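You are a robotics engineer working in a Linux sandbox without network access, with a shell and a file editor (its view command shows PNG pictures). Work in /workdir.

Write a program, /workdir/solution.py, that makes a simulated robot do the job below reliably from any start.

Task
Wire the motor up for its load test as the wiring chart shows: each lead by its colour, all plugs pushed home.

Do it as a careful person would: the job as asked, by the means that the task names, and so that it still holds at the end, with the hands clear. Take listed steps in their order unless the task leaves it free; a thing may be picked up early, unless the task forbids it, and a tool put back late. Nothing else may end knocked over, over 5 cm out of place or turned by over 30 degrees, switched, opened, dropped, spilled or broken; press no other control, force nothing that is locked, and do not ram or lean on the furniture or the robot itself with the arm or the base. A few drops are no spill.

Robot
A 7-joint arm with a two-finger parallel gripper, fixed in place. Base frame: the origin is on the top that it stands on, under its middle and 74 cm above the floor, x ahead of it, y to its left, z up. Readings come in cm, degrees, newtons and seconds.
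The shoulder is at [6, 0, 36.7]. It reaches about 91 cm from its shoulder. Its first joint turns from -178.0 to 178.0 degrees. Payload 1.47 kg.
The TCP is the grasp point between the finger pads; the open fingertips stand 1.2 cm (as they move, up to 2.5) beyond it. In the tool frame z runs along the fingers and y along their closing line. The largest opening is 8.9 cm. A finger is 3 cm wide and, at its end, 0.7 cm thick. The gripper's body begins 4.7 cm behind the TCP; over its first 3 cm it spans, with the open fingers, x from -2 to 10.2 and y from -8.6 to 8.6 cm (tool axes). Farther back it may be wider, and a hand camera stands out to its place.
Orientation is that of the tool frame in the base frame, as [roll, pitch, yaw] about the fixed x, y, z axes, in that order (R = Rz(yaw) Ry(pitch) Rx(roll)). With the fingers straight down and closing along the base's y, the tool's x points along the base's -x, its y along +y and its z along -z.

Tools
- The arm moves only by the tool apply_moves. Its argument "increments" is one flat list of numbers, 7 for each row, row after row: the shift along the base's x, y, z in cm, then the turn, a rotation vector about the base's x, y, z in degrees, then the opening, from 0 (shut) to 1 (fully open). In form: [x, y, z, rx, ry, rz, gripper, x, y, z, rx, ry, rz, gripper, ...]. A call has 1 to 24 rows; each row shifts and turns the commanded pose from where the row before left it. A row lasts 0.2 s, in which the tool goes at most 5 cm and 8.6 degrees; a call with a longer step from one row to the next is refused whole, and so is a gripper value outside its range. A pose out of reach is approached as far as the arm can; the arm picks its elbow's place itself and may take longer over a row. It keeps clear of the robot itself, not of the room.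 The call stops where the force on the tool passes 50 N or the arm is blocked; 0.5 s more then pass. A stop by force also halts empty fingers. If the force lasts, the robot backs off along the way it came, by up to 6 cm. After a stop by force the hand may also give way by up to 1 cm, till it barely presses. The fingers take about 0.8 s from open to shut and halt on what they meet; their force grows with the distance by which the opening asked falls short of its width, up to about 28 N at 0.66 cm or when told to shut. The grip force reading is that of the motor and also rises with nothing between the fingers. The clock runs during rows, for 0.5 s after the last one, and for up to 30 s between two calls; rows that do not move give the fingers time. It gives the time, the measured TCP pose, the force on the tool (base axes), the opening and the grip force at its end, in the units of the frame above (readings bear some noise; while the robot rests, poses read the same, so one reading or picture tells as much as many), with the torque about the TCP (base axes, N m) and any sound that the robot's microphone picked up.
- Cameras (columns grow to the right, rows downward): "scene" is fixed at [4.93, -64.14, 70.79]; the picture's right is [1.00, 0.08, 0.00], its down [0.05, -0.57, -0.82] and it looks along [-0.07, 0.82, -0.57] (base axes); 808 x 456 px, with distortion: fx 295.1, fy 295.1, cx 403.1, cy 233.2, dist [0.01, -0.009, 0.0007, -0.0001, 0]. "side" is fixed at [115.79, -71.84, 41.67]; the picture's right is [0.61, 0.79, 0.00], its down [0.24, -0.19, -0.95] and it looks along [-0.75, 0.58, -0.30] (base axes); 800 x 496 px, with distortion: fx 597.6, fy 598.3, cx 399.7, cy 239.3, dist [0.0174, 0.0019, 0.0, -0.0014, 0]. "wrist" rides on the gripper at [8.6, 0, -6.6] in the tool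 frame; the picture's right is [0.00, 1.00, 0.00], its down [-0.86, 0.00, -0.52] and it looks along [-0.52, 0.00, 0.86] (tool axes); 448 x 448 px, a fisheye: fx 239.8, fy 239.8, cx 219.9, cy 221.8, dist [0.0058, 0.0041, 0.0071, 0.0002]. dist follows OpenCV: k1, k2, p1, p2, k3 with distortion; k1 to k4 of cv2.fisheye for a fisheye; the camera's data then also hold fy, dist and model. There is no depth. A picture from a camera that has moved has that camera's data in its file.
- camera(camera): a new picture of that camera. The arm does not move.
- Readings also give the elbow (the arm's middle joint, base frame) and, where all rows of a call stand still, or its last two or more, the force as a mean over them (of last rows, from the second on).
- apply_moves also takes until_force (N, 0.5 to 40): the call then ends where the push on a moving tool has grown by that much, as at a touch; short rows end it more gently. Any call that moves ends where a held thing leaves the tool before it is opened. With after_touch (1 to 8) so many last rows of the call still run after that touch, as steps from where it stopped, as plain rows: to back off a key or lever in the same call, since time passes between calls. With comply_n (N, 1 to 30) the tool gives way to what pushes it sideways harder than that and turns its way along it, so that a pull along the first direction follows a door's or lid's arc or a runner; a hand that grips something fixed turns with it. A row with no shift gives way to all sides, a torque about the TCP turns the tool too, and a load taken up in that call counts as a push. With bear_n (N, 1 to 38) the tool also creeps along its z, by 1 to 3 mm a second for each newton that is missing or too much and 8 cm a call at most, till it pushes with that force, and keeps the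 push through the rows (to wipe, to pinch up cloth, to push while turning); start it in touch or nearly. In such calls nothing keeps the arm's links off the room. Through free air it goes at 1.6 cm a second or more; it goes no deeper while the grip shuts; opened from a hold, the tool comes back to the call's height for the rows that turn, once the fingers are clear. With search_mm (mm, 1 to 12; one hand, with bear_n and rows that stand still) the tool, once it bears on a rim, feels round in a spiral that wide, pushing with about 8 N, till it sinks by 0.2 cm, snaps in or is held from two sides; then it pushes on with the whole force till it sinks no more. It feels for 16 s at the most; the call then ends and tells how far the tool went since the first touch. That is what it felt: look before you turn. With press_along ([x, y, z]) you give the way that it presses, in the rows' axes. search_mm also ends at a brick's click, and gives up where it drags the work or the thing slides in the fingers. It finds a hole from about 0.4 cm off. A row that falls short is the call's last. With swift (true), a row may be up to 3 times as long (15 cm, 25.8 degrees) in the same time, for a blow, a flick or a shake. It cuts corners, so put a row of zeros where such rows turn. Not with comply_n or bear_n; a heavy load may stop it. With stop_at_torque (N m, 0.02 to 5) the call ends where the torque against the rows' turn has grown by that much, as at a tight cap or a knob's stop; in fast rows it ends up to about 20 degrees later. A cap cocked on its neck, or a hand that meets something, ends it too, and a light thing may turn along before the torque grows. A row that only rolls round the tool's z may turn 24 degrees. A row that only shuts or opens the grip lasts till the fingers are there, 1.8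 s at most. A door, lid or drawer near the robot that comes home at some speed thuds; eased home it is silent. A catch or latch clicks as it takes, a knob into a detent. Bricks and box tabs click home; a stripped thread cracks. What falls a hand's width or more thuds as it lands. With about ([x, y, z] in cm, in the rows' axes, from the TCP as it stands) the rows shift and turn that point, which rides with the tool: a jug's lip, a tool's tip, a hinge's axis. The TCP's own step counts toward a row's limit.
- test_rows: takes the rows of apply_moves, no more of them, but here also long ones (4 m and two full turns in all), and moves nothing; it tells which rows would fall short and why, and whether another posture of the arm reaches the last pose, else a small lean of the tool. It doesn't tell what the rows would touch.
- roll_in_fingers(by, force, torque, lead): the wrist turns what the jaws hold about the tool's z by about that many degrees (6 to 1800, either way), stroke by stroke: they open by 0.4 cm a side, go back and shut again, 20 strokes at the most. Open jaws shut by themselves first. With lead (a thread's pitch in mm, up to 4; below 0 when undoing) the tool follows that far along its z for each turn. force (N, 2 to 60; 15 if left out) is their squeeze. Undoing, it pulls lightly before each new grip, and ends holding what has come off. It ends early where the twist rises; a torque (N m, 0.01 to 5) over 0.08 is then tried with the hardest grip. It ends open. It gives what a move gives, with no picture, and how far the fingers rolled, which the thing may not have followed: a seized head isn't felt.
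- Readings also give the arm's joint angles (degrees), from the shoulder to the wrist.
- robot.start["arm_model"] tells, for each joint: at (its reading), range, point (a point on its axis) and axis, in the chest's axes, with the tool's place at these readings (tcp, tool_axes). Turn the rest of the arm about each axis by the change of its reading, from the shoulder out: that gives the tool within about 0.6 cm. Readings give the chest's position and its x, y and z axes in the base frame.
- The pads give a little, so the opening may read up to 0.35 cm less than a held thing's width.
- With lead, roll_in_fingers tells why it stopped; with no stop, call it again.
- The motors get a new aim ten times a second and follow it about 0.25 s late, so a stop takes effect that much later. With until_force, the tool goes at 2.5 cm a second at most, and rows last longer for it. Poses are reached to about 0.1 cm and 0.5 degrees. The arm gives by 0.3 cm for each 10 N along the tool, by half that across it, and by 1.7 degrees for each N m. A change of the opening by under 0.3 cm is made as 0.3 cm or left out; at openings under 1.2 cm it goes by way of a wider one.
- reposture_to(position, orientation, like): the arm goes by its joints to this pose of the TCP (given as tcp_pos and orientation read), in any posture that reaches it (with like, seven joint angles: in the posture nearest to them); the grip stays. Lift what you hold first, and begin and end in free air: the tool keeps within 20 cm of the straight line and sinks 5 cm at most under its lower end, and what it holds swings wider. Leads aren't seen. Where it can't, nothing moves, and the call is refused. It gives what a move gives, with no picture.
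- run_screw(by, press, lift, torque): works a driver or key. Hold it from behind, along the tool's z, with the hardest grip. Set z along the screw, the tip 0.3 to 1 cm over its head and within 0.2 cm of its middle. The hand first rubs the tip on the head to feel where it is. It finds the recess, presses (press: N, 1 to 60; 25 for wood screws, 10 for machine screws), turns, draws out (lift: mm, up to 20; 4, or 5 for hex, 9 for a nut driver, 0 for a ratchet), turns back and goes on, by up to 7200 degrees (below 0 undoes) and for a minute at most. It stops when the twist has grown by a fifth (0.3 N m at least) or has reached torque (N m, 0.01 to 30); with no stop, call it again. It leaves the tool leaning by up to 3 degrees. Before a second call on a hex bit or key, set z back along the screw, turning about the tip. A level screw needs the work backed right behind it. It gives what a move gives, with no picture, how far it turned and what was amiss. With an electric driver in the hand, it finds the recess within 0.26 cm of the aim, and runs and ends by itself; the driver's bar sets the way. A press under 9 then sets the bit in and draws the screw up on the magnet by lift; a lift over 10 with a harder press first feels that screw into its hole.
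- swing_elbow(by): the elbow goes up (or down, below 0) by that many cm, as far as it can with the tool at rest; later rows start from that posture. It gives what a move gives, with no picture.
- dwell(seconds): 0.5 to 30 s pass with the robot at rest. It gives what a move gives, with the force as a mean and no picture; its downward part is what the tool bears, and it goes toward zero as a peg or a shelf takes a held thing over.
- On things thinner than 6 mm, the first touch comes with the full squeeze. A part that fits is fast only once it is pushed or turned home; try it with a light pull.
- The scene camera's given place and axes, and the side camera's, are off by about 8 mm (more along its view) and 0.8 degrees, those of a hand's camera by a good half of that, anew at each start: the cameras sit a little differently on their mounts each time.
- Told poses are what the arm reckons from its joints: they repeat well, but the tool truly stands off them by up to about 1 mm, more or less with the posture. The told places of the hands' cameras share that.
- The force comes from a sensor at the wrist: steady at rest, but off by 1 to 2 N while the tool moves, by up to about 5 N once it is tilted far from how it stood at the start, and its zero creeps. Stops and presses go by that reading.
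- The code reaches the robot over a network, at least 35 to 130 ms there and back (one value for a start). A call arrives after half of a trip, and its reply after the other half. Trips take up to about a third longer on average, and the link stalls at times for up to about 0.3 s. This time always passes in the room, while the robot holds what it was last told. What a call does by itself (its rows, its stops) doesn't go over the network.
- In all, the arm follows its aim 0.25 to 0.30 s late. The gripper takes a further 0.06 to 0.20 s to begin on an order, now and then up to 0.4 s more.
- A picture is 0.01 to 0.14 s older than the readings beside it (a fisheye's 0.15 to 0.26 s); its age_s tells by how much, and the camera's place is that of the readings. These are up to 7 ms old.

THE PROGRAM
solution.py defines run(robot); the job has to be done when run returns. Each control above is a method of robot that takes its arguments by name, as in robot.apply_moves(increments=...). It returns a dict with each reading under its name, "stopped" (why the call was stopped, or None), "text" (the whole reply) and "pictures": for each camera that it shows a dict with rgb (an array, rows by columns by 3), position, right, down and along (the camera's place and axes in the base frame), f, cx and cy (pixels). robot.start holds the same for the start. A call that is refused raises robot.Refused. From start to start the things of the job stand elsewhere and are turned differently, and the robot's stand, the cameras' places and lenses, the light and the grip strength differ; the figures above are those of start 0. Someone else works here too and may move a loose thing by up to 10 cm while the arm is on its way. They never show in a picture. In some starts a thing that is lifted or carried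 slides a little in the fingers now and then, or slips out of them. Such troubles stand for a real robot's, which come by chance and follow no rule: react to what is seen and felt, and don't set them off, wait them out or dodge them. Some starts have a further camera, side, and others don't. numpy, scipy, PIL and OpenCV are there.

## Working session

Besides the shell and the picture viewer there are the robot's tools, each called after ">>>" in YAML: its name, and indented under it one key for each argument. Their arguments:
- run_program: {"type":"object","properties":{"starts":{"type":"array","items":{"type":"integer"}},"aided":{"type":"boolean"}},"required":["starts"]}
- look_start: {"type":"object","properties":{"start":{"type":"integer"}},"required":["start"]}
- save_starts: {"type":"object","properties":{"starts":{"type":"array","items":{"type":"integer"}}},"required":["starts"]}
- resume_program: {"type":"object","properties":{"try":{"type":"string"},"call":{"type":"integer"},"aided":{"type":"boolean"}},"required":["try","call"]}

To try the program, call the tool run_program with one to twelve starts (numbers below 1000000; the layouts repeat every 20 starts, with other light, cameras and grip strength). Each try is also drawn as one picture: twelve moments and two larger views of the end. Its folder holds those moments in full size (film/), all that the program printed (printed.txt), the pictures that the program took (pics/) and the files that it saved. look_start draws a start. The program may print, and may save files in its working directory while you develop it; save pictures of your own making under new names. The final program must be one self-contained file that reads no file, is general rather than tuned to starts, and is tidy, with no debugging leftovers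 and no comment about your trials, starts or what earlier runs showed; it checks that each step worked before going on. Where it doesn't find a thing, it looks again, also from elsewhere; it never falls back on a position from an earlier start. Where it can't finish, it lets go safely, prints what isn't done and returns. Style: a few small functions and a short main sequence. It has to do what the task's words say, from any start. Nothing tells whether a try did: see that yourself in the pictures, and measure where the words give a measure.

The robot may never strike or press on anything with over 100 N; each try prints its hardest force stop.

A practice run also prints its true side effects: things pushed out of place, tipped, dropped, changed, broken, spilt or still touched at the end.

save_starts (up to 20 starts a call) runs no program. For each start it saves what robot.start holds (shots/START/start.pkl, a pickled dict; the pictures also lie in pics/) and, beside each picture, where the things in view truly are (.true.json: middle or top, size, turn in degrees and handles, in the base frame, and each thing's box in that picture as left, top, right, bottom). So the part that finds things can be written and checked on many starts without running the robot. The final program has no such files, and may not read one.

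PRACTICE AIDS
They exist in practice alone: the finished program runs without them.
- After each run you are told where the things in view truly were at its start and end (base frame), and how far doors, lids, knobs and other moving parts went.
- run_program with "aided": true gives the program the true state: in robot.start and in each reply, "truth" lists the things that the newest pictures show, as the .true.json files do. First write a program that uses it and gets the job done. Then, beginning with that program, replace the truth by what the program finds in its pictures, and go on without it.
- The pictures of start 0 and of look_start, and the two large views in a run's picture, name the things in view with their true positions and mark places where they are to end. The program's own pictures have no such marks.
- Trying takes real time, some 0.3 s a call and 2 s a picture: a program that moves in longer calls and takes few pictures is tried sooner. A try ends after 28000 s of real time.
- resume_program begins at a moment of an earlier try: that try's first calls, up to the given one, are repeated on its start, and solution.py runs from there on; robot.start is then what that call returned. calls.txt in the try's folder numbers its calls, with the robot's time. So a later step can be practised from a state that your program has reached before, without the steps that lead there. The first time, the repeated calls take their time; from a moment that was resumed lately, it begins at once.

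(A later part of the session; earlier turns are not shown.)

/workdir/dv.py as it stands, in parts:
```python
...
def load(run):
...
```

```bash
cd /workdir; cat parts/p2.py parts/p3.py
```

```text
# ---- Finding the boxes

class Panel:
    """The front of a box: its middle on the bench, and the yaw in which plugs go in."""

    def __init__(self, name, x, y, yaw):
        self.width, self.sockets = BOXES[name]
        self.middle, self.yaw, self.axes = np.array([x, y, 0.0]), yaw, level_axes(yaw)

    def point(self, right, z, out=0.0):
        return self.middle + np.stack(np.broadcast_arrays(-out, -right, z), -1) @ self.axes.T

    def socket(self, label):
        return self.point(self.sockets[label], SOCKET_Z)


def hole_of(panels, socket):
    return panels[socket[0]].socket(socket[1])


def panel_guesses(picture, name):
    """Rows of score, x, y, yaw: dark spots spaced as the box's sockets, on a light face over a darker bench."""
    grey = cv2.GaussianBlur(picture.grey, (0, 0), 0.8)
    depth = cv2.morphologyEx(grey, cv2.MORPH_BLACKHAT, np.ones((11, 11))) / (grey + 30)
    depth = cv2.GaussianBlur(depth, (0, 0), 1.2)
    peaks = np.argwhere((depth == ndimage.maximum_filter(depth, 3)) & (depth > 0.08))
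    spots = picture.on_level(peaks[:, ::-1], SOCKET_Z)
    spots = spots[np.linalg.norm(spots - picture.position, axis=1) < 75]
    if not len(spots):
        return np.zeros((0, 4))
    rights = np.array(list(BOXES[name][1].values()))
    dark = [(0, -r - d, 0) for r in rights for d in (-0.4, 0, 0.4)]
    light = [(0, -r - d, z) for r in rights for d, z in ((-1.9, 0), (1.9, 0), (-1.9, 2), (1.9, 2), (0, -1.9))]
    bench = [(out, -r, -SOCKET_Z) for r in rights for out in (0, -1.5, -3)]
    guesses = []
    for yaw in range(0, 360, 3):
        axes = level_axes(yaw)
        middles = spots + axes[:, 1] * rights[0]
        darks, lights, benches = (picture.sample(grey, middles[:, None] + np.array(points) @ axes.T)
                                  for points in (dark, light, bench))
        darkest = darks.reshape(len(spots), -1, 3).mean(2).max(1)
        score = (lights.min(1) - np.maximum(darkest, np.median(benches, 1))) / (lights.mean(1) + 30)
        facing = (middles - picture.position) @ axes[:, 0] > 8
        guesses.append(np.column_stack([score, middles[:, :2], 0 * score + yaw])[facing & (score > 0.05)])
    return np.vstack(guesses)


def pick_panels(pictures):
    """The best three guesses that stand in a row as the boxes do, or None."""
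    triples, pairs = (np.vstack([panel_guesses(p, name) for p in pictures]) for name in ("supply", "meter"))
    triples = triples[np.argsort(-triples[:, 0])[:150]]
    best, found = 0, None
    for supply, motor in product(triples, triples):
        along = motor[1:3] - supply[1:3]
        yaw = bearing(along) + 90
        if not 32 < np.linalg.norm(along) < 46 or max(abs(wrap(supply[3] - yaw)), abs(wrap(motor[3] - yaw))) > 25:
            continue
        between = np.linalg.norm(pairs[:, 1:3] - supply[1:3] - along / 2, axis=1) < 6
        meters = pairs[between & (abs(wrap(pairs[:, 3] - yaw)) < 25)]
        if len(meters) and supply[0] + motor[0] + meters[:, 0].max() > best:
            meter = meters[meters[:, 0].argmax()]
            best, found = supply[0] + motor[0] + meter[0], (supply, meter, motor)
    return found and {name: Panel(name, *guess[1:]) for name, guess in zip(BOXES, found)}


def find_ring(picture, panel, label, reach):
    """The pixel of a socket's middle, sought within reach of where it should be; None if it isn't plain."""
    cell = 0.04
    small, large = np.arange(-28, 29) * cell, np.arange(-28 - int(reach / cell), 29 + int(reach / cell)) * cell
    radius = np.hypot(*np.meshgrid(small, small))
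    ring = ((radius > 0.87) | ((radius > 0.21) & (radius < 0.52))).astype(np.float32)
    right, z = np.meshgrid(panel.sockets[label] + large, SOCKET_Z + large)
    match = cv2.matchTemplate(picture.sample(picture.grey, panel.point(right, z)),
                              cv2.GaussianBlur(ring, (0, 0), 1.5), cv2.TM_CCOEFF_NORMED)
    row, column = np.unravel_index(match.argmax(), match.shape)
    if match.max() < 0.75 or not (0 < row < len(match) - 1 and 0 < column < len(match) - 1):
        return None
    fine = [cell * (a - c) / (2 * (a - 2 * b + c))
            for a, b, c in (match[row, column - 1:column + 2], match[row - 1:row + 2, column])]
    return picture.project(panel.point(right[0, column + 28] + fine[0], z[row + 28, 0] + fine[1]))


def fit_panels(panels, pictures, mount, reach):
    """Fits the panels and the camera's mount to the sockets in the pictures; also tells which were seen."""
    seen = [(picture, name, label, find_ring(picture, panel, label, reach))
            for picture in pictures for name, panel in panels.items() for label in panel.sockets
            if np.linalg.norm(panel.socket(label) - picture.position) < 36]
    seen = [sight for sight in seen if sight[3] is not None]
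    guess = np.r_[mount, np.ravel([[*panel.middle[:2], panel.yaw] for panel in panels.values()])]

    def unpack(values):
        for picture in pictures:
            picture.remount(values[:6])
        return {name: Panel(name, *place) for name, place in zip(panels, values[6:].reshape(-1, 3))}

    def errors(values):
        fitted = unpack(values)
        misses = [picture.project(fitted[name].socket(label)) - pixel for picture, name, label, pixel in seen]
        return np.concatenate([*misses, values[:3], values[3:6] * 50, (values - guess)[6:] * 0.01,
                               wrap(np.diff(values[8::3])) * 0.5])

    values = least_squares(errors, guess, loss="soft_l1", f_scale=0.5, x_scale="jac").x
    good = np.linalg.norm(errors(values)[:2 * len(seen)].reshape(-1, 2), axis=1) < 1.5
    return unpack(values), values[:6], [sight[1:3] for sight, ok in zip(seen, good) if ok]


def measure_panels(arm, panels):
    """Sets the panels' places and the camera's mount right by close views, until each socket has been seen twice."""
    pictures, mount = [], arm.mount
    for views in CLOSE_VIEWS:
        for panel, (turn, out, z, tilt, roll) in product(panels.values(), views):
            place = panel.point(-0.8 * out * np.tan(np.radians(turn)), z, out)
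            arm.travel(place, tool_axes(panel.yaw - turn, tilt, roll))
            pictures.append(arm.look())
        for reach in (2.2, 0.6):
            panels, mount, seen = fit_panels(panels, pictures, mount, reach)
        if all(seen.count(socket) >= 2 for socket in SOCKETS):
            arm.mount = mount
            return panels
    raise Trouble("the sockets were not seen clearly")


def find_panels(arm):
    """Looks round from high up until the boxes are found and measured."""
    pictures = []
    for turn, radius, yaw in LOOKOUTS:
        with reported():
            arm.travel(at_height(SHOULDER + radius * heading(turn), 40), tool_axes(yaw, 10), height=47)
            pictures.append(arm.look())
            panels = pick_panels(pictures)
            if panels:
                return measure_panels(arm, panels)
    raise Trouble("the three boxes were not found")


# ---- Seeing the leads

def colour_shares(picture, row):
    """For each lead's colour, how much of it each pixel shows (0 to 1), judged against the bench's colour."""
    bench = picture.sample(picture.rgb, row.point(np.linspace(-50, 45, 60), 0, np.linspace(3, 26, 20)[:, None]))
    logs = np.log((cv2.GaussianBlur(picture.rgb, (0, 0), 0.6) + 5) / (np.median(bench[bench.min(2) > 8], 0) + 5))
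    chroma = logs[..., ::2] - logs[..., 1:2]
    shares = {}
    for colour, hue in HUES.items():
        along, across = np.moveaxis(chroma @ np.array([[hue[0], hue[1]], [hue[1], -hue[0]]]) / np.dot(hue, hue), -1, 0)
        shares[colour] = np.clip(along - 2 * np.maximum(abs(across) - 0.25, 0), 0, 1).astype(np.float32)
    return shares


def plug_parts(front, axes):
    """The corners of a plug's body and of its sleeve."""
    circle, back = heading(np.arange(0, 360, 22.5))[:, [2, 0, 1]], np.array([-1, 0, 0])
    square = np.sign(circle) * abs(circle) ** 0.65 * PLUG_WIDTH / 2
    body = np.vstack([square, square + (PLUG_BODY - 0.2) * back, 0.75 * square + PLUG_BODY * back])
    sleeve = np.vstack([0.36 * circle + PLUG_BODY * back, 0.24 * circle + (PLUG_BODY + PLUG_SLEEVE) * back])
    return front + body @ axes.T, front + sleeve @ axes.T


def outside(picture, corners, pixels):
    """How far the pixels lie outside the outline of a convex thing."""
    sides = ConvexHull(picture.project(corners)).equations
    return (pixels @ sides[:, :2].T + sides[:, 2]).max(-1)


def fit_plug(picture, row, colour, front, axes, slack):
    """Fits a plug's outline to its colour: the shift ahead, left and up, the yaw and the pitch; and the misfit."""
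    shares = colour_shares(picture, row)
    covered = np.max([shares[name] for name in shares if name != colour], 0) > 0.4
    light = shares[colour] * cv2.GaussianBlur(picture.rgb, (0, 0), 0.6).max(2)
    filled = light / np.maximum(ndimage.maximum_filter(light, 7), 1)
    filled *= ndimage.maximum_filter(shares[colour], 3) > 0.35

    def parts(values):
        turn = Rotation.from_euler("ZY", [values[3], -values[4]], degrees=True).as_matrix()
        return plug_parts(front + axes @ values[:3], axes @ turn)

    def errors(values):
        distance = np.min([outside(picture, part, pixels) for part in parts(values)], 0)
        return np.r_[expit(-distance / blur) - seen, values / slack]

    values = np.zeros(5)
    for margin, blur in ((14, 2.0), (5, 0.7)):
        pixels = np.argwhere(~covered)[:, ::-1]
        pixels = pixels[outside(picture, parts(values)[0], pixels) < margin]
        seen = np.clip(filled[pixels[:, 1], pixels[:, 0]] * 1.6 - 0.3, 0, 1)
        values = least_squares(errors, values, x_scale=slack, max_nfev=25).x
    return values, (errors(values) ** 2).sum() / (seen.sum() + 1)


def find_plugs(points, own, others):
    """The front and yaw of each loose plug in a mask of its colour, the largest first."""
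    disc = cv2.getStructuringElement(cv2.MORPH_ELLIPSE, (9, 9))
    labels, count = ndimage.label(ndimage.binary_opening(own | (others & ndimage.binary_closing(own, disc)), disc))
    plugs = []
    for blob in sorted((points[labels == n + 1] for n in range(count)), key=len, reverse=True):
        middle, axis = blob.mean(0), np.linalg.svd(blob - blob.mean(0), full_matrices=False)[2][0]
        near = points[own] - middle
        along = near[np.linalg.norm(near, axis=1) < 4.5] @ axis
        axis = -axis * np.sign(along[abs(along) > 2].sum() + 1e-9)
        if len(blob) * CELL ** 2 > 2.2:
            plugs.append((at_height(middle + axis * (PLUG_BODY / 2 + 0.1), PLUG_WIDTH / 2), bearing(axis)))
    return plugs


def trace(points, start):
    """The middle line of a lead, in steps of half a cm from start to its farthest seen point."""
    points = np.vstack([at_height(start, points[0, 2]), points[::3]])
    tree = cKDTree(points)
    links = tree.sparse_distance_matrix(tree, 6.0, output_type="coo_matrix").tocsr()
    before = csgraph.dijkstra(links.power(1.5), indices=0, return_predecessors=True)[1]
    lengths = csgraph.dijkstra(csgraph.reconstruct_path(links, before), indices=0)
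    chain = [np.where(np.isfinite(lengths), lengths, 0).argmax()]
    while chain[-1]:
        chain.append(before[chain[-1]])
    line = np.array([points[near].mean(0) for near in tree.query_ball_point(points[chain[::-1]], 0.7)])
    line[0] = points[0]
    way = np.r_[0, np.linalg.norm(np.diff(line, axis=0), axis=1).cumsum()]
    return np.column_stack([np.interp(np.arange(0, way[-1] + 0.01, 0.5), way, values) for values in line.T])


def from_above(panels, pictures, plugged, heights):
    """For each height, the points of a level grid before the boxes and the colours' shares there."""
    row, layers = panels["meter"], []
    for picture in pictures:
        layers.append(np.dstack(list(colour_shares(picture, row).values())))
        pixels = np.indices(picture.grey.shape).T[..., ::-1].transpose(1, 0, 2)
        for socket in plugged:
            layers[-1][outside(picture, plug_parts(hole_of(panels, socket), row.axes)[0], pixels) < 3] = 0
    for z in heights:
        points = row.point(np.arange(-56, 52, CELL), z, np.arange(0.6, BENCH_DEPTH, CELL)[:, None])
        costs = []
        for picture in pictures:
            x, y = np.moveaxis(picture.project(points) - picture.centre, -1, 0)
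            cost = np.where((abs(x) > 215) | (y < -215) | (np.hypot(x, y) > 255), 100, np.where(y > 45, 3, 1))
            costs.append(cost * np.linalg.norm(points - picture.position, axis=2))
        shares = np.array([picture.sample(layer, points) for picture, layer in zip(pictures, layers)])
        yield points, np.take_along_axis(shares, np.argmin(costs, 0)[None, ..., None], 0)[0]


def plugs_in_sockets(panels, pictures, tried):
    """For each socket that has been tried and now holds its plug, how far that stands short of home."""
    found = {}
    for colour, socket in sorted({grip.end[:2] for grip in tried if grip.use is plug_in}):
        hole, axes = hole_of(panels, socket), panels[socket[0]].axes
        picture = min(pictures, key=lambda picture: np.linalg.norm(picture.position - hole))
        values, misfit = fit_plug(picture, panels["meter"], colour, hole, axes, [2, 0.05, 0.02, 3, 1])
        body = hole - np.linspace(1.7, 2.8, 6)[:, None] * axes[:, 0]
        shown = picture.sample(colour_shares(picture, panels["meter"])[colour], body).max()
        if shown > 0.5 and misfit < 0.4 and -values[0] < PLUG_PIN:
            found[socket] = -values[0]
    return found


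class Bench:
    """The leads in front of the boxes, and the room that the hand has among them."""

    def __init__(self, panels, pictures, plugged):
        self.panels, self.row, self.plugged = panels, panels["meter"], plugged
        self.missing = [socket for socket in SOCKETS if plugged.get(socket, np.inf) > HOME]
        (points, shares), (high_points, high_shares) = from_above(panels, pictures, plugged, (0.5, 3.5))
        self.cable, self.plugs, self.raised = {}, {}, {}
        for index, colour in enumerate(HUES):
            labels = ndimage.label(shares[..., index] > 0.4, np.ones((3, 3)))[0]
            self.cable[colour] = points[(labels > 0) & (np.bincount(labels.ravel())[labels] > 25)]
            self.plugs[colour] = find_plugs(points, shares[..., index] > 0.5, shares.max(2) > 0.3)
            high = high_points[high_shares[..., index] > 0.5]
            holes = [hole_of(panels, socket) for socket in CHART[colour] if socket in plugged]
            self.raised[colour] = high[distances(holes, high) < (13 if len(holes) == 2 else 10)]

    def out(self, points):
        """How far the points are in front of the panels."""
        return (self.row.middle - points) @ self.row.axes[:, 0]

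    def loose_ends(self, colour):
        """The lead's ends that are still to be plugged in; yaw is None where the plug is out of sight."""
        free, cable = [socket for socket in CHART[colour] if socket not in self.plugged], self.cable[colour]
        if not free or len(cable) < 50:
            return []
        anchor = next((hole_of(self.panels, socket) - 4.2 * self.row.axes[:, 0]
                       for socket in CHART[colour] if socket in self.plugged), None)
        found = [(trace(cable, front), yaw) for front, yaw in self.plugs[colour][:len(free)]]
        if len(found) < len(free):
            first = found[0][0][0] if found else cable[0] if anchor is None else anchor
            found.append((trace(cable, trace(cable, first)[-1]), None))
        return [End(colour, free[0 if (path[0] - path[-1]) @ self.row.axes[:, 1] > 0 else -1], path, yaw, anchor)
                for path, yaw in found]

    def flat_things(self, end):
        """Points on the other leads."""
        return np.vstack([points for colour, points in self.cable.items() if colour != end.colour])

    def tall_things(self, end):
        """Points on the other plugs, and on the other leads where they hang from their sockets."""
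        plugs = [front - np.linspace(-1, 4.5, 8)[:, None] * heading(yaw) for colour in HUES for front, yaw in
                 self.plugs[colour] if colour != end.colour or np.linalg.norm(front - end.path[0]) > 2]
        return np.vstack(plugs + [points for colour, points in self.raised.items() if colour != end.colour])

    def arm_room(self, tcps, axes, gap):
        """For poses of the hand, how many cm are to spare round it and in the arm's reach."""
        hand = np.vstack([lattice(np.linspace(x0, x1, 4), np.linspace(-1, 1, 7) * (half + growth * gap), (z0, z1))
                          for x0, x1, z0, z1, half, growth in HAND])
        points = tcps[..., None, :] + hand @ np.swapaxes(axes, -1, -2)
        blocks = [(box.point(0, 0, -10), box.axes, (10.3, box.width / 2 + 0.3, 16)) for box in self.panels.values()]
        blocks += [(self.row.point(0, 0, -11), self.row.axes, (10.3, 29, 16)), STAND]
        blocks += [(hole_of(self.panels, socket), self.row.axes, (6, 1.2, 1.2)) for socket in self.plugged]
        rooms = [(abs((points - middle) @ frame) - half).max(-1).min(-1) for middle, frame, half in blocks]
        return np.min([*rooms, distances(SHOULDER, points).min(-1) - COLUMN, reach_room(tcps, axes)], 0)

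    def finger_room(self, end, tcps, axes, gap):
        """For grips on a lead, how many cm are to spare between the open fingertips and the other leads."""
        sole = lattice(np.linspace(-1.4, 1.4, 5), np.linspace(-1, 1, 7) * (gap / 2 + 0.35), [FINGER_TIP])
        points = tcps[..., None, :] + sole @ np.swapaxes(axes, -1, -2)
        flat = np.where(points[..., 2] > CABLE_TOP, np.inf, distances(self.flat_things(end), points) - 0.15)
        return np.minimum(flat, distances(self.tall_things(end), points) - 1.2).min(-1)
```

```bash
cd /workdir; sed -n 110,210p runs/023_start26/dbg.txt | cut -c1-150 | grep -v "^\[[0-9]*\]   fit" | head -70; for r in runs/023_start*; do echo -n "$r: "; grep "  gap" $r/dbg.txt | awk '$3<1{printf "%s ", $3}'; echo -n " missed: "; grep -c "missed" $r/dbg.txt; done; cat t15.py
```

```text
[746]   gap 1.32
[774]   poke True F 22.76 d 2.3
[787] GRIP green drag ('motor', 'E') cost 9.82 [56.77, -15.06, 2.5] [158.07, -0.0, 0.0] n 6
[797] TROUBLE the fingers missed the lead
[808] GRIP green drag ('motor', 'E') cost 11.22 [53.97, -14.08, 2.5] [160.3, -0.0, 0.0] n 6
[818] TROUBLE the fingers missed the lead
[829] GRIP green drag ('motor', 'E') cost 12.65 [51.06, -12.88, 2.5] [156.67, -0.0, 0.0] n 6
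[839] TROUBLE the fingers missed the lead
[850] GRIP green drag ('motor', 'E') cost 16.83 [56.63, -15.05, 2.5] [158.06, -0.0, 0.0] n 6
[860] TROUBLE the fingers missed the lead
[871] GRIP green drag ('motor', 'E') cost 14.95 [48.65, -11.84, 2.5] [162.29, -0.0, 0.0] n 6
[881] TROUBLE the fingers missed the lead
[892] GRIP green drag ('motor', 'E') cost 19.22 [53.95, -13.96, 2.5] [158.76, -0.0, 0.0] n 6
[902] TROUBLE the fingers missed the lead
[913] GRIP green drag ('motor', 'E') cost 20.62 [51.28, -12.87, 2.5] [155.98, -0.0, 0.0] n 6
[923] TROUBLE the fingers missed the lead
[934] GRIP green drag ('motor', 'E') cost 22.01 [48.54, -11.82, 2.5] [162.11, -0.0, 0.0] n 6
[944] TROUBLE the fingers missed the lead
[955] GRIP green drag ('motor', 'E') cost 25.89 [56.74, -15.09, 2.5] [155.92, -0.0, 0.0] n 6
[965] TROUBLE the fingers missed the lead
[976] GRIP green drag ('motor', 'E') cost 27.22 [53.89, -14.0, 2.5] [158.79, -0.0, 0.0] n 6
[986] TROUBLE the fingers missed the lead
[997] GRIP green drag ('motor', 'E') cost 28.63 [51.23, -12.87, 2.5] [156.21, -0.0, 0.0] n 6
[1007] TROUBLE the fingers missed the lead
[1018] GRIP green drag ('motor', 'E') cost 30.04 [60.79, -16.44, 2.5] [18.56, -0.0, 0.0] n 6
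[1027]   gap 0.26
runs/023_start20: 0.13 0.32 0.29 0.32 0.64 0.35 0.32  missed: 0
runs/023_start21: 0.36  missed: 0
runs/023_start22: 0.31 0.31 0.31 0.36 0.31 0.29 0.29 0.36 0.29 0.24 0.31 0.31 0.36 0.31 0.29 0.29  missed: 0
runs/023_start23: 0.29 0.36 0.36 0.36 0.36 0.32 0.32 0.32  missed: 0
runs/023_start26: 0.23 0.36 0.26  missed: 11
runs/023_start28: 0.36 0.36 0.36 0.31  missed: 0
runs/023_start30: 0.36  missed: 0
runs/023_start31: 0.36 0.32 0.32 0.36 0.28 0.32 0.32 0.32 0.28 0.28 0.28 0.32 0.36  missed: 0
runs/023_start36: 0.36 0.32 0.36 0.27 0.36 0.36  missed: 0
runs/023_start37: 0.28 0.32 0.32 0.28 0.37 0.32 0.32 0.32  missed: 0
runs/023_start38: 0.35 0.31  missed: 0
runs/023_start39: 0.31 0.31 0.31 0.31 0.36 0.29 0.31  missed: 0
import sys
from dv import *
# close pictures of failed descents, with the finger soles drawn
ims=[];lab=[]
for run,ns in (('019_start6',(646,701,735,769,436,936)),('019_start19',(257,274,291)),('019_start2',(573,)),('019_start18',(712,)),('018_start17',(119,))):
    LOG,KEEP,panels,pics=load(run)
    for n in ns:
        p=[p for p in pics if p.n<=n][-1]; r=LOG[n-1][3]
        tcp=np.array(r['tcp_pos']); ax=Rotation.from_euler('xyz',r['orientation'],degrees=True).as_matrix(); g=r['finger_gap']
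        im=cv2.resize(np.clip(p.rgb*(140/np.median(p.rgb.max(2))).clip(1,3),0,255).astype(np.uint8),None,fx=2,fy=2)
        for s in (-1,1):
            c=tcp+np.array([[-1.5,s*g/2,2.5],[1.5,s*g/2,2.5],[1.5,s*(g/2+.7),2.5],[-1.5,s*(g/2+.7),2.5]])@ax.T
            cv2.polylines(im,[(p.project(c)*2+.5).astype(np.int32)],True,(255,0,255),1)
        m=(p.project(tcp+2.5*ax[:,2])*2).astype(int)
        ims.append(im[max(m[1]-170,0):m[1]+130,m[0]-150:m[0]+150]); lab.append(f'{run[9:]} {n} z{tcp[2]} F{r["contact_force"]}')
montage(ims,4,labels=lab)
```

```bash
cd /workdir; sed -e "s/for run,ns in .*/for run,ns in (('023_start26',(795,816,837,879,1025)),('023_start22',(140,))):/" t15.py > t17.py; python t17.py; python - <<'E'
import pickle
LOG,KEEP=pickle.load(open('/workdir/runs/023_start26/log.pkl','rb'))
for n in (795,796,816,817,1025,1026,1027,127,128,129):
    r=LOG[n-1][3]; print(n,r['tcp_pos'],r['finger_gap'],r['finger_force'],r['contact_force'],r['ft_torque'],r['stopped'],r['joint angles'])
E
```

```text
795 [56.79, -15.05, 2.59] 1.65 0.1 [0.4, 0.8, -1.4] [-0.13, 0.06, -0.01] None [-11.0, 42.5, -5.2, 112.0, 8.2, 25.8, -0.2]
796 [56.78, -15.05, 2.58] 0.0 23.1 [0.2, 1.0, -1.4] [-0.15, 0.05, -0.01] None [-11.0, 42.5, -5.2, 112.0, 8.2, 25.8, -0.2]
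816 [53.95, -14.16, 2.5] 1.58 0.0 [0.3, 0.6, -1.7] [-0.1, 0.02, -0.02] None [-10.3, 39.3, -5.5, 119.1, 9.9, 22.0, -3.9]
817 [53.93, -14.15, 2.47] 0.0 18.4 [0.3, 0.6, -1.7] [-0.11, 0.04, -0.02] None [-10.3, 39.3, -5.5, 119.1, 9.9, 22.0, -3.9]
1025 [60.78, -16.47, 4.04] 1.58 0.0 [0.5, 1.3, -2.1] [-0.23, 0.06, -0.03] None [-6.6, 46.5, -10.7, 101.3, 14.0, 33.6, 135.5]
1026 [60.82, -16.44, 2.48] 1.58 0.0 [0.5, 1.3, -2.2] [-0.22, 0.07, -0.04] None [-8.0, 48.5, -9.1, 100.5, 12.8, 32.1, 136.3]
1027 [60.81, -16.44, 2.49] 0.26 23.4 [0.5, 1.7, -2.1] [-0.23, 0.08, -0.04] None [-8.1, 48.3, -9.0, 101.1, 13.0, 31.2, 136.1]
127 [39.64, -8.15, 4.04] 1.58 0.1 [-0.3, -0.5, -0.6] [0.06, -0.04, -0.01] None [-12.8, 21.8, -0.6, 152.2, 0.7, 6.1, 22.8]
128 [39.7, -8.24, 2.51] 1.58 0.1 [-0.2, -0.5, -0.5] [0.05, -0.02, 0.0] None [-13.0, 25.4, -0.5, 151.1, 0.8, 3.5, 22.6]
129 [39.7, -8.24, 2.5] 0.23 23.6 [-0.3, -0.4, -0.4] [0.05, -0.02, 0.0] None [-13.0, 25.4, -0.5, 151.1, 0.8, 3.5, 22.6]
```

View /workdir/view/a.png

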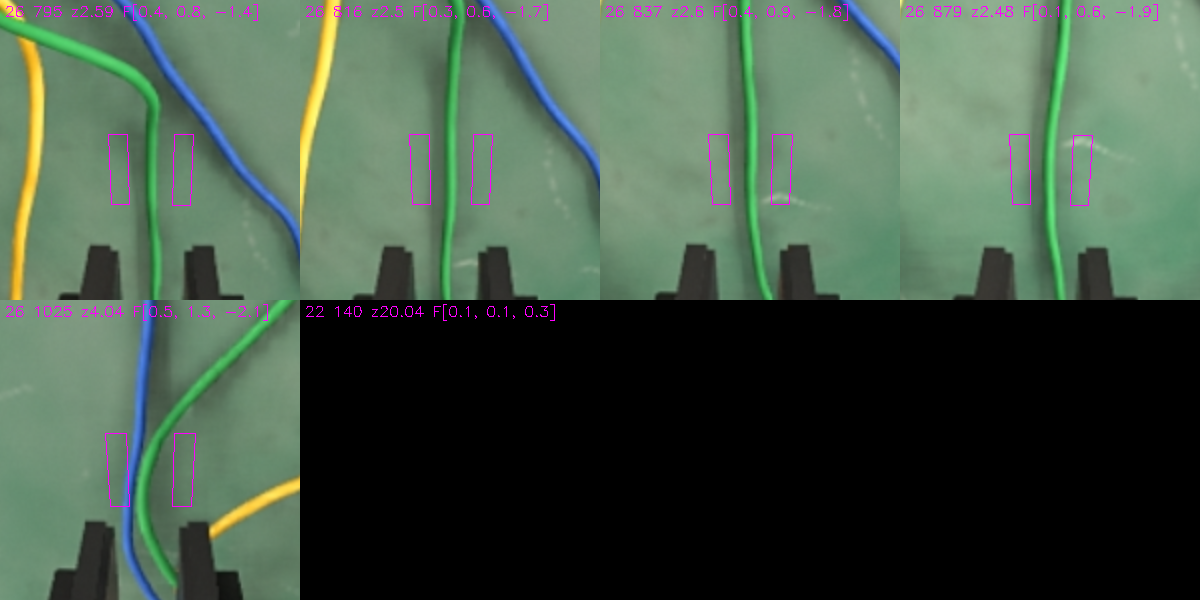

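```bash
cd /workdir; cat > t18.py <<'E'
import pickle,glob,numpy as np
rows=[]
for d in sorted(glob.glob('runs/023_start*')):
    LOG,KEEP=pickle.load(open(d+'/log.pkl','rb'))
    out=[]
    for i,(n,name,k,r) in enumerate(LOG):
        if name=='apply_moves' and k['increments'][6]==0 and not any(k['increments'][:6]) and i>3:
            p=LOG[i-1]; q=LOG[i-2]
            if p[1]=='apply_moves' and 1.4<p[3]['finger_gap']<1.8 and p[3]['tcp_pos'][2]<2.9 and q[1]=='apply_moves':
                dz=r['contact_force'][2]-q[3]['contact_force'][2]
                rows.append((int(d[14:]),r['tcp_pos'][2],dz,r['finger_gap'],np.hypot(r['tcp_pos'][0]-6,r['tcp_pos'][1])))
R=np.array(rows)
for lo,hi in ((-1,0.05),(0.05,0.26),(0.26,0.3),(0.3,0.34),(0.34,0.4)):
    m=(R[:,3]>lo)&(R[:,3]<=hi); print(lo,hi,m.sum(),'z',R[m,1].mean().round(3),'dF',R[m,2].mean().round(2),'touch share',(R[m,2]>0.8).mean().round(2),'radius',R[m,4].mean().round(1))
for s in np.unique(R[:,0]):
    m=R[:,0]==s; print(int(s),[(round(a,2),round(b,1),round(c,2)) for a,b,c in R[m][:8,1:4].tolist()])
E
python t18.py
```

```text
-1 0.05 10 z 2.544 dF 0.01 touch share 0.0 radius 48.5
0.05 0.26 5 z 2.558 dF 0.18 touch share 0.0 radius 48.5
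0.26 0.3 15 z 2.526 dF -0.01 touch share 0.07 radius 52.7
0.3 0.34 32 z 2.557 dF 0.02 touch share 0.03 radius 44.8
0.34 0.4 24 z 2.537 dF 0.21 touch share 0.12 radius 49.8
20 [(2.8, 0.4, 0.13), (2.6, 0.0, 0.32), (2.66, -0.3, 0.29), (2.64, 0.5, 0.32), (2.59, 0.3, 0.64), (2.62, 0.1, 0.35), (2.62, 0.4, 0.32)]
21 [(2.52, -0.3, 0.36)]
22 [(2.51, -0.1, 0.31), (2.59, 0.4, 0.31), (2.5, -0.3, 0.31), (2.52, 0.2, 0.36), (2.52, -0.1, 0.31), (2.5, -0.2, 0.29), (2.51, -0.4, 0.29), (2.49, 0.1, 0.36)]
23 [(2.52, 0.0, 0.29), (2.54, 0.6, 0.36), (2.54, 0.0, 0.36), (2.49, 1.3, 0.36), (2.51, 0.0, 0.36), (2.53, -0.7, 0.32), (2.51, -0.4, 0.32), (2.84, 0.2, 0.32)]
26 [(2.5, 0.2, 0.23), (2.59, -0.2, 0.36), (2.58, 0.4, 0.0), (2.47, -0.1, 0.0), (2.6, -0.1, 0.0), (2.52, 0.6, 0.07), (2.57, -0.1, 0.0), (2.54, 0.2, 0.0)]
28 [(2.56, -0.4, 0.36), (2.55, 0.0, 0.36), (2.51, 2.0, 0.36), (2.56, -0.3, 0.31)]
30 [(2.54, 0.3, 0.36)]
31 [(2.54, 0.2, 0.36), (2.52, 1.1, 0.32), (2.59, 0.3, 0.32), (2.57, -0.3, 0.36), (2.54, -0.1, 0.28), (2.54, 0.0, 0.32), (2.56, 0.2, 0.32), (2.55, 0.1, 0.32)]
36 [(2.53, -0.4, 0.36), (2.55, -0.3, 0.32), (2.55, 0.2, 0.36), (2.55, -0.2, 0.27), (2.53, -0.4, 0.36), (2.52, -0.3, 0.36)]
37 [(2.52, 0.0, 0.28), (2.53, -0.1, 0.32), (2.53, -0.9, 0.32), (2.53, -0.7, 0.28), (2.52, 0.1, 0.37), (2.53, -0.2, 0.32), (2.55, 0.0, 0.32), (2.57, 0.1, 0.32)]
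38 [(2.66, 0.3, 0.35), (2.64, 0.1, 0.31)]
39 [(2.54, 0.6, 0.31), (2.55, -0.1, 0.31), (2.53, 0.0, 0.31), (2.56, 0.0, 0.31), (2.48, 0.1, 0.36), (2.57, 0.2, 0.29), (2.51, -0.2, 0.31)]
```

```bash
cd /workdir; cat build.sh; cat > solution.py <<'E'
import numpy as np
def run(robot):
    def mv(dz, g, n=1, hold=2, **k):
        r = robot.apply_moves(increments=[0,0,dz/n,0,0,0,g]*n + [0,0,0,0,0,0,g]*hold, **k)
        print(dz, g, r['tcp_pos'], r['contact_force'], r['finger_gap'], r['finger_force'], r['stopped'])
        return r
    G = 1.6/8.9
    mv(0, 0)
    mv(3, 0, 3)
    robot.dwell(seconds=0.5); robot.camera(camera='wrist')
    mv(-3, 0, 6)
    mv(0, G)
    for i in range(5):
        r = mv(-0.1, G)
    mv(0, 0)
    mv(3, 0, 3)
    robot.dwell(seconds=0.5); robot.camera(camera='wrist')
E
```

```text
cd /workdir && cat parts/p1.py parts/p2.py parts/p3.py parts/p4.py > solution.py
[ "$1" = final ] || cat parts/dev.py >> solution.py
python -m py_compile solution.py
```

>>> resume_program:
  try: "023_start26"
  call: 795

```text
start 26: the program ran to its end; ended at 1589 s after 15 calls; force stops 0; side effects: lt green lead is still touched; picture: runs/024_start26/film.png
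truly, at the start (base frame, cm): red test lead middle [31.9, -4.4, 0.3]; red test plug middle [17.4, -1.1, 0.7], turned -178.0 degrees; red test plug middle [46.4, -7.6, 0.7], turned 127.0 degrees; yellow test lead middle [69.1, -11.8, 0.4]; yellow test plug middle [54.5, -12.7, 0.7], turned 11.0 degrees; yellow test plug middle [83.9, -12.0, 0.7], turned 136.0 degrees; blue test lead middle [57.4, -14.8, 0.3]; blue test plug middle [28.9, -8.6, 0.7], turned -144.0 degrees; blue test plug middle [86.4, -18.9, 0.7], turned 161.0 degrees; green test lead middle [40.6, -13.4, 0.3]; green test plug middle [6.7, -15.6, 0.7], turned -161.0 degrees; green test plug middle [74.3, -10.9, 0.7], turned 3.0 degrees
truly, at the end (base frame, cm): red test lead middle [40.0, -11.4, 2.9]; red test plug middle [35.8, -3.3, 4.2], turned 13.0 degrees; red test plug middle [46.8, -3.3, 4.2], turned -35.0 degrees; yellow test lead middle [60.9, -10.7, 3.8]; yellow test plug middle [53.2, -3.2, 4.2], turned -9.0 degrees; yellow test plug middle [64.2, -2.8, 4.2], turned 176.0 degrees; blue test lead middle [50.3, -15.1, 1.8]; blue test plug middle [31.0, -2.8, 4.2], turned 18.0 degrees; blue test plug middle [69.0, -2.8, 4.2], turned 167.0 degrees; green test lead middle [45.5, -16.2, 1.7]; green test plug middle [21.4, -19.0, 0.7], turned 72.0 degrees; green test plug middle [71.9, -10.7, 0.8], turned 104.0 degrees
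0 0 [56.75, -15.1, 2.56] [0.3, 0.8, -1.7] 0.0 18.7 None
3 0 [56.75, -15.03, 5.58] [0.4, 0.7, -1.6] 0.0 18.1 None
-3 0 [56.8, -15.02, 2.62] [0.2, 0.7, -1.7] 0.0 18.3 None
0 0.1797752808988764 [56.79, -15.02, 2.61] [0.2, 0.8, -1.8] 1.58 0.1 None
-0.1 0.1797752808988764 [56.79, -15.01, 2.53] [0.2, 0.6, -1.5] 1.58 0.1 None
-0.1 0.1797752808988764 [56.8, -15.02, 2.43] [0.6, 0.7, -1.8] 1.58 0.0 None
-0.1 0.1797752808988764 [56.77, -15.01, 2.32] [0.3, 0.4, -1.6] 1.58 0.0 None
-0.1 0.1797752808988764 [56.79, -15.02, 2.22] [0.3, 0.6, -1.8] 1.58 0.1 None
-0.1 0.1797752808988764 [56.79, -15.02, 2.06] [0.2, 0.6, -1.8] 1.58 0.0 None
0 0 [56.79, -15.02, 2.06] [0.4, 0.8, -1.7] 0.33 24.0 None
3 0 [56.76, -15.07, 5.09] [0.1, 0.7, -1.7] 0.33 23.5 None
```

```bash
cd /workdir; ls runs/023_start26 runs/024_start26 runs/024_start26/pics; cat runs/023_start26/printed.txt | head; grep -v "  fit" runs/023_start26/dbg.txt | cut -c1-140 | awk 'NR<=75 || NR>100' | grep -v "missed\|green drag" | head -120
```

```text
runs/023_start26:
calls.txt
dbg.txt
film
film.png
log.pkl
pics
printed.txt
solution.py

runs/024_start26:
calls.txt
film
film.png
pics
printed.txt
solution.py

runs/024_start26/pics:
858_wrist.json
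858_wrist.png
869_wrist.json
869_wrist.png
[40] NOTE refused reposture_to [73.36, -11.08, 26.9] it found no way there; nothing moved
[60] GRIP red rake ('meter', 'IN') cost 9.22 [41.37, -6.5, 2.33] [179.85, -0.0, -42.0] n 0
[80] GRIP red rake ('supply', 'L') cost 9.22 [28.88, -5.48, 2.33] [179.85, -0.0, -42.0] n 0
[100] GRIP red rake ('supply', 'L') cost 10.58 [31.4, -5.54, 2.33] [179.85, -0.0, -42.0] n 0
[120] GRIP red drag ('supply', 'L') cost 11.52 [39.71, -8.12, 2.5] [143.09, -0.0, 0.0] n 0
[129]   gap 0.23
[147] NOTE refused reposture_to [21.45, -15.06, 26.99] it found no way there; nothing moved
[154]   gap 0.36
[170] GRIP red plug_in ('supply', 'L') cost 0 [28.02, -7.86, 2.93] [131.5, 17.0, 0.0] n 0
[179]   gap 1.32
[198]   poke False F 30.15 d 1.0
[204]   poke False F 30.15 d -0.06
[211]   poke False F 14.12 d -0.03
[217]   poke False F 14.12 d -0.02
[230]   poke True F 24.73 d 1.59
[243] GRIP red move ('meter', 'IN') cost 3.63 [49.64, -25.93, 2.9] [147.6, -0.0, 0.0] n 1
[252]   gap 1.32
[268] GRIP red plug_in ('meter', 'IN') cost 0 [49.09, -10.64, 2.93] [51.86, 17.0, 0.0] n 1
[277]   gap 1.35
[297]   poke False F 29.09 d 0.88
[313]   poke True F 23.64 d 1.56
[326] GRIP yellow plug_in ('meter', 'OUT') cost 0 [56.13, -12.19, 2.93] [186.96, 17.0, 0.0] n 2
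[335]   gap 1.35
[336] TROUBLE the arm was stopped in row 2: the held thing left the tool; the commanded pose is now the measured one
[347] GRIP yellow move ('meter', 'OUT') cost 3.56 [54.99, -12.52, 2.9] [185.06, -0.0, 0.0] n 2
[356]   gap 1.39
[372] GRIP yellow plug_in ('motor', 'L') cost 0 [80.58, -11.22, 2.93] [12.13, 17.0, -0.0] n 2
[381]   gap 1.32
[409]   poke True F 23.16 d 2.33
[422] GRIP yellow plug_in ('meter', 'OUT') cost 1 [55.85, -17.76, 2.93] [200.82, 17.0, 0.0] n 3
[431]   gap 1.32
[456]   poke True F 24.35 d 1.93
[469] GRIP blue plug_in ('supply', 'N') cost 0 [30.06, -12.78, 2.93] [191.15, 17.0, 0.0] n 4
[478]   gap 1.35
[496]   poke True F 14.04 d 1.71
[509] GRIP blue move ('motor', 'N') cost 3.84 [81.76, -17.92, 3.01] [175.72, -35.0, 0.0] n 5
[518]   gap 1.32
[534] GRIP blue plug_in ('motor', 'N') cost 0 [76.71, -14.22, 2.93] [33.0, 17.0, 0.0] n 5
[543]   gap 1.32
[572]   poke False F 29.04 d 2.47
[595]   poke False F 30.05 d 2.48
[617]   poke False F 24.84 d 2.49
[640]   poke False F 29.01 d 2.42
[653]   poke False F 0.88 d 2.41
[676]   poke False F 29.04 d 2.44
[696]   poke False F 20.25 d 2.47
[701] TROUBLE the blue plug did not go in
[712] GRIP blue move ('motor', 'N') cost 4.54 [76.17, -14.7, 2.96] [41.34, 20.0, 0.0] n 5
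[721]   gap 1.32
[737] GRIP blue plug_in ('motor', 'N') cost 5 [75.1, -14.17, 2.93] [36.7, 17.0, 0.0] n 5
[746]   gap 1.32
[774]   poke True F 22.76 d 2.3
```

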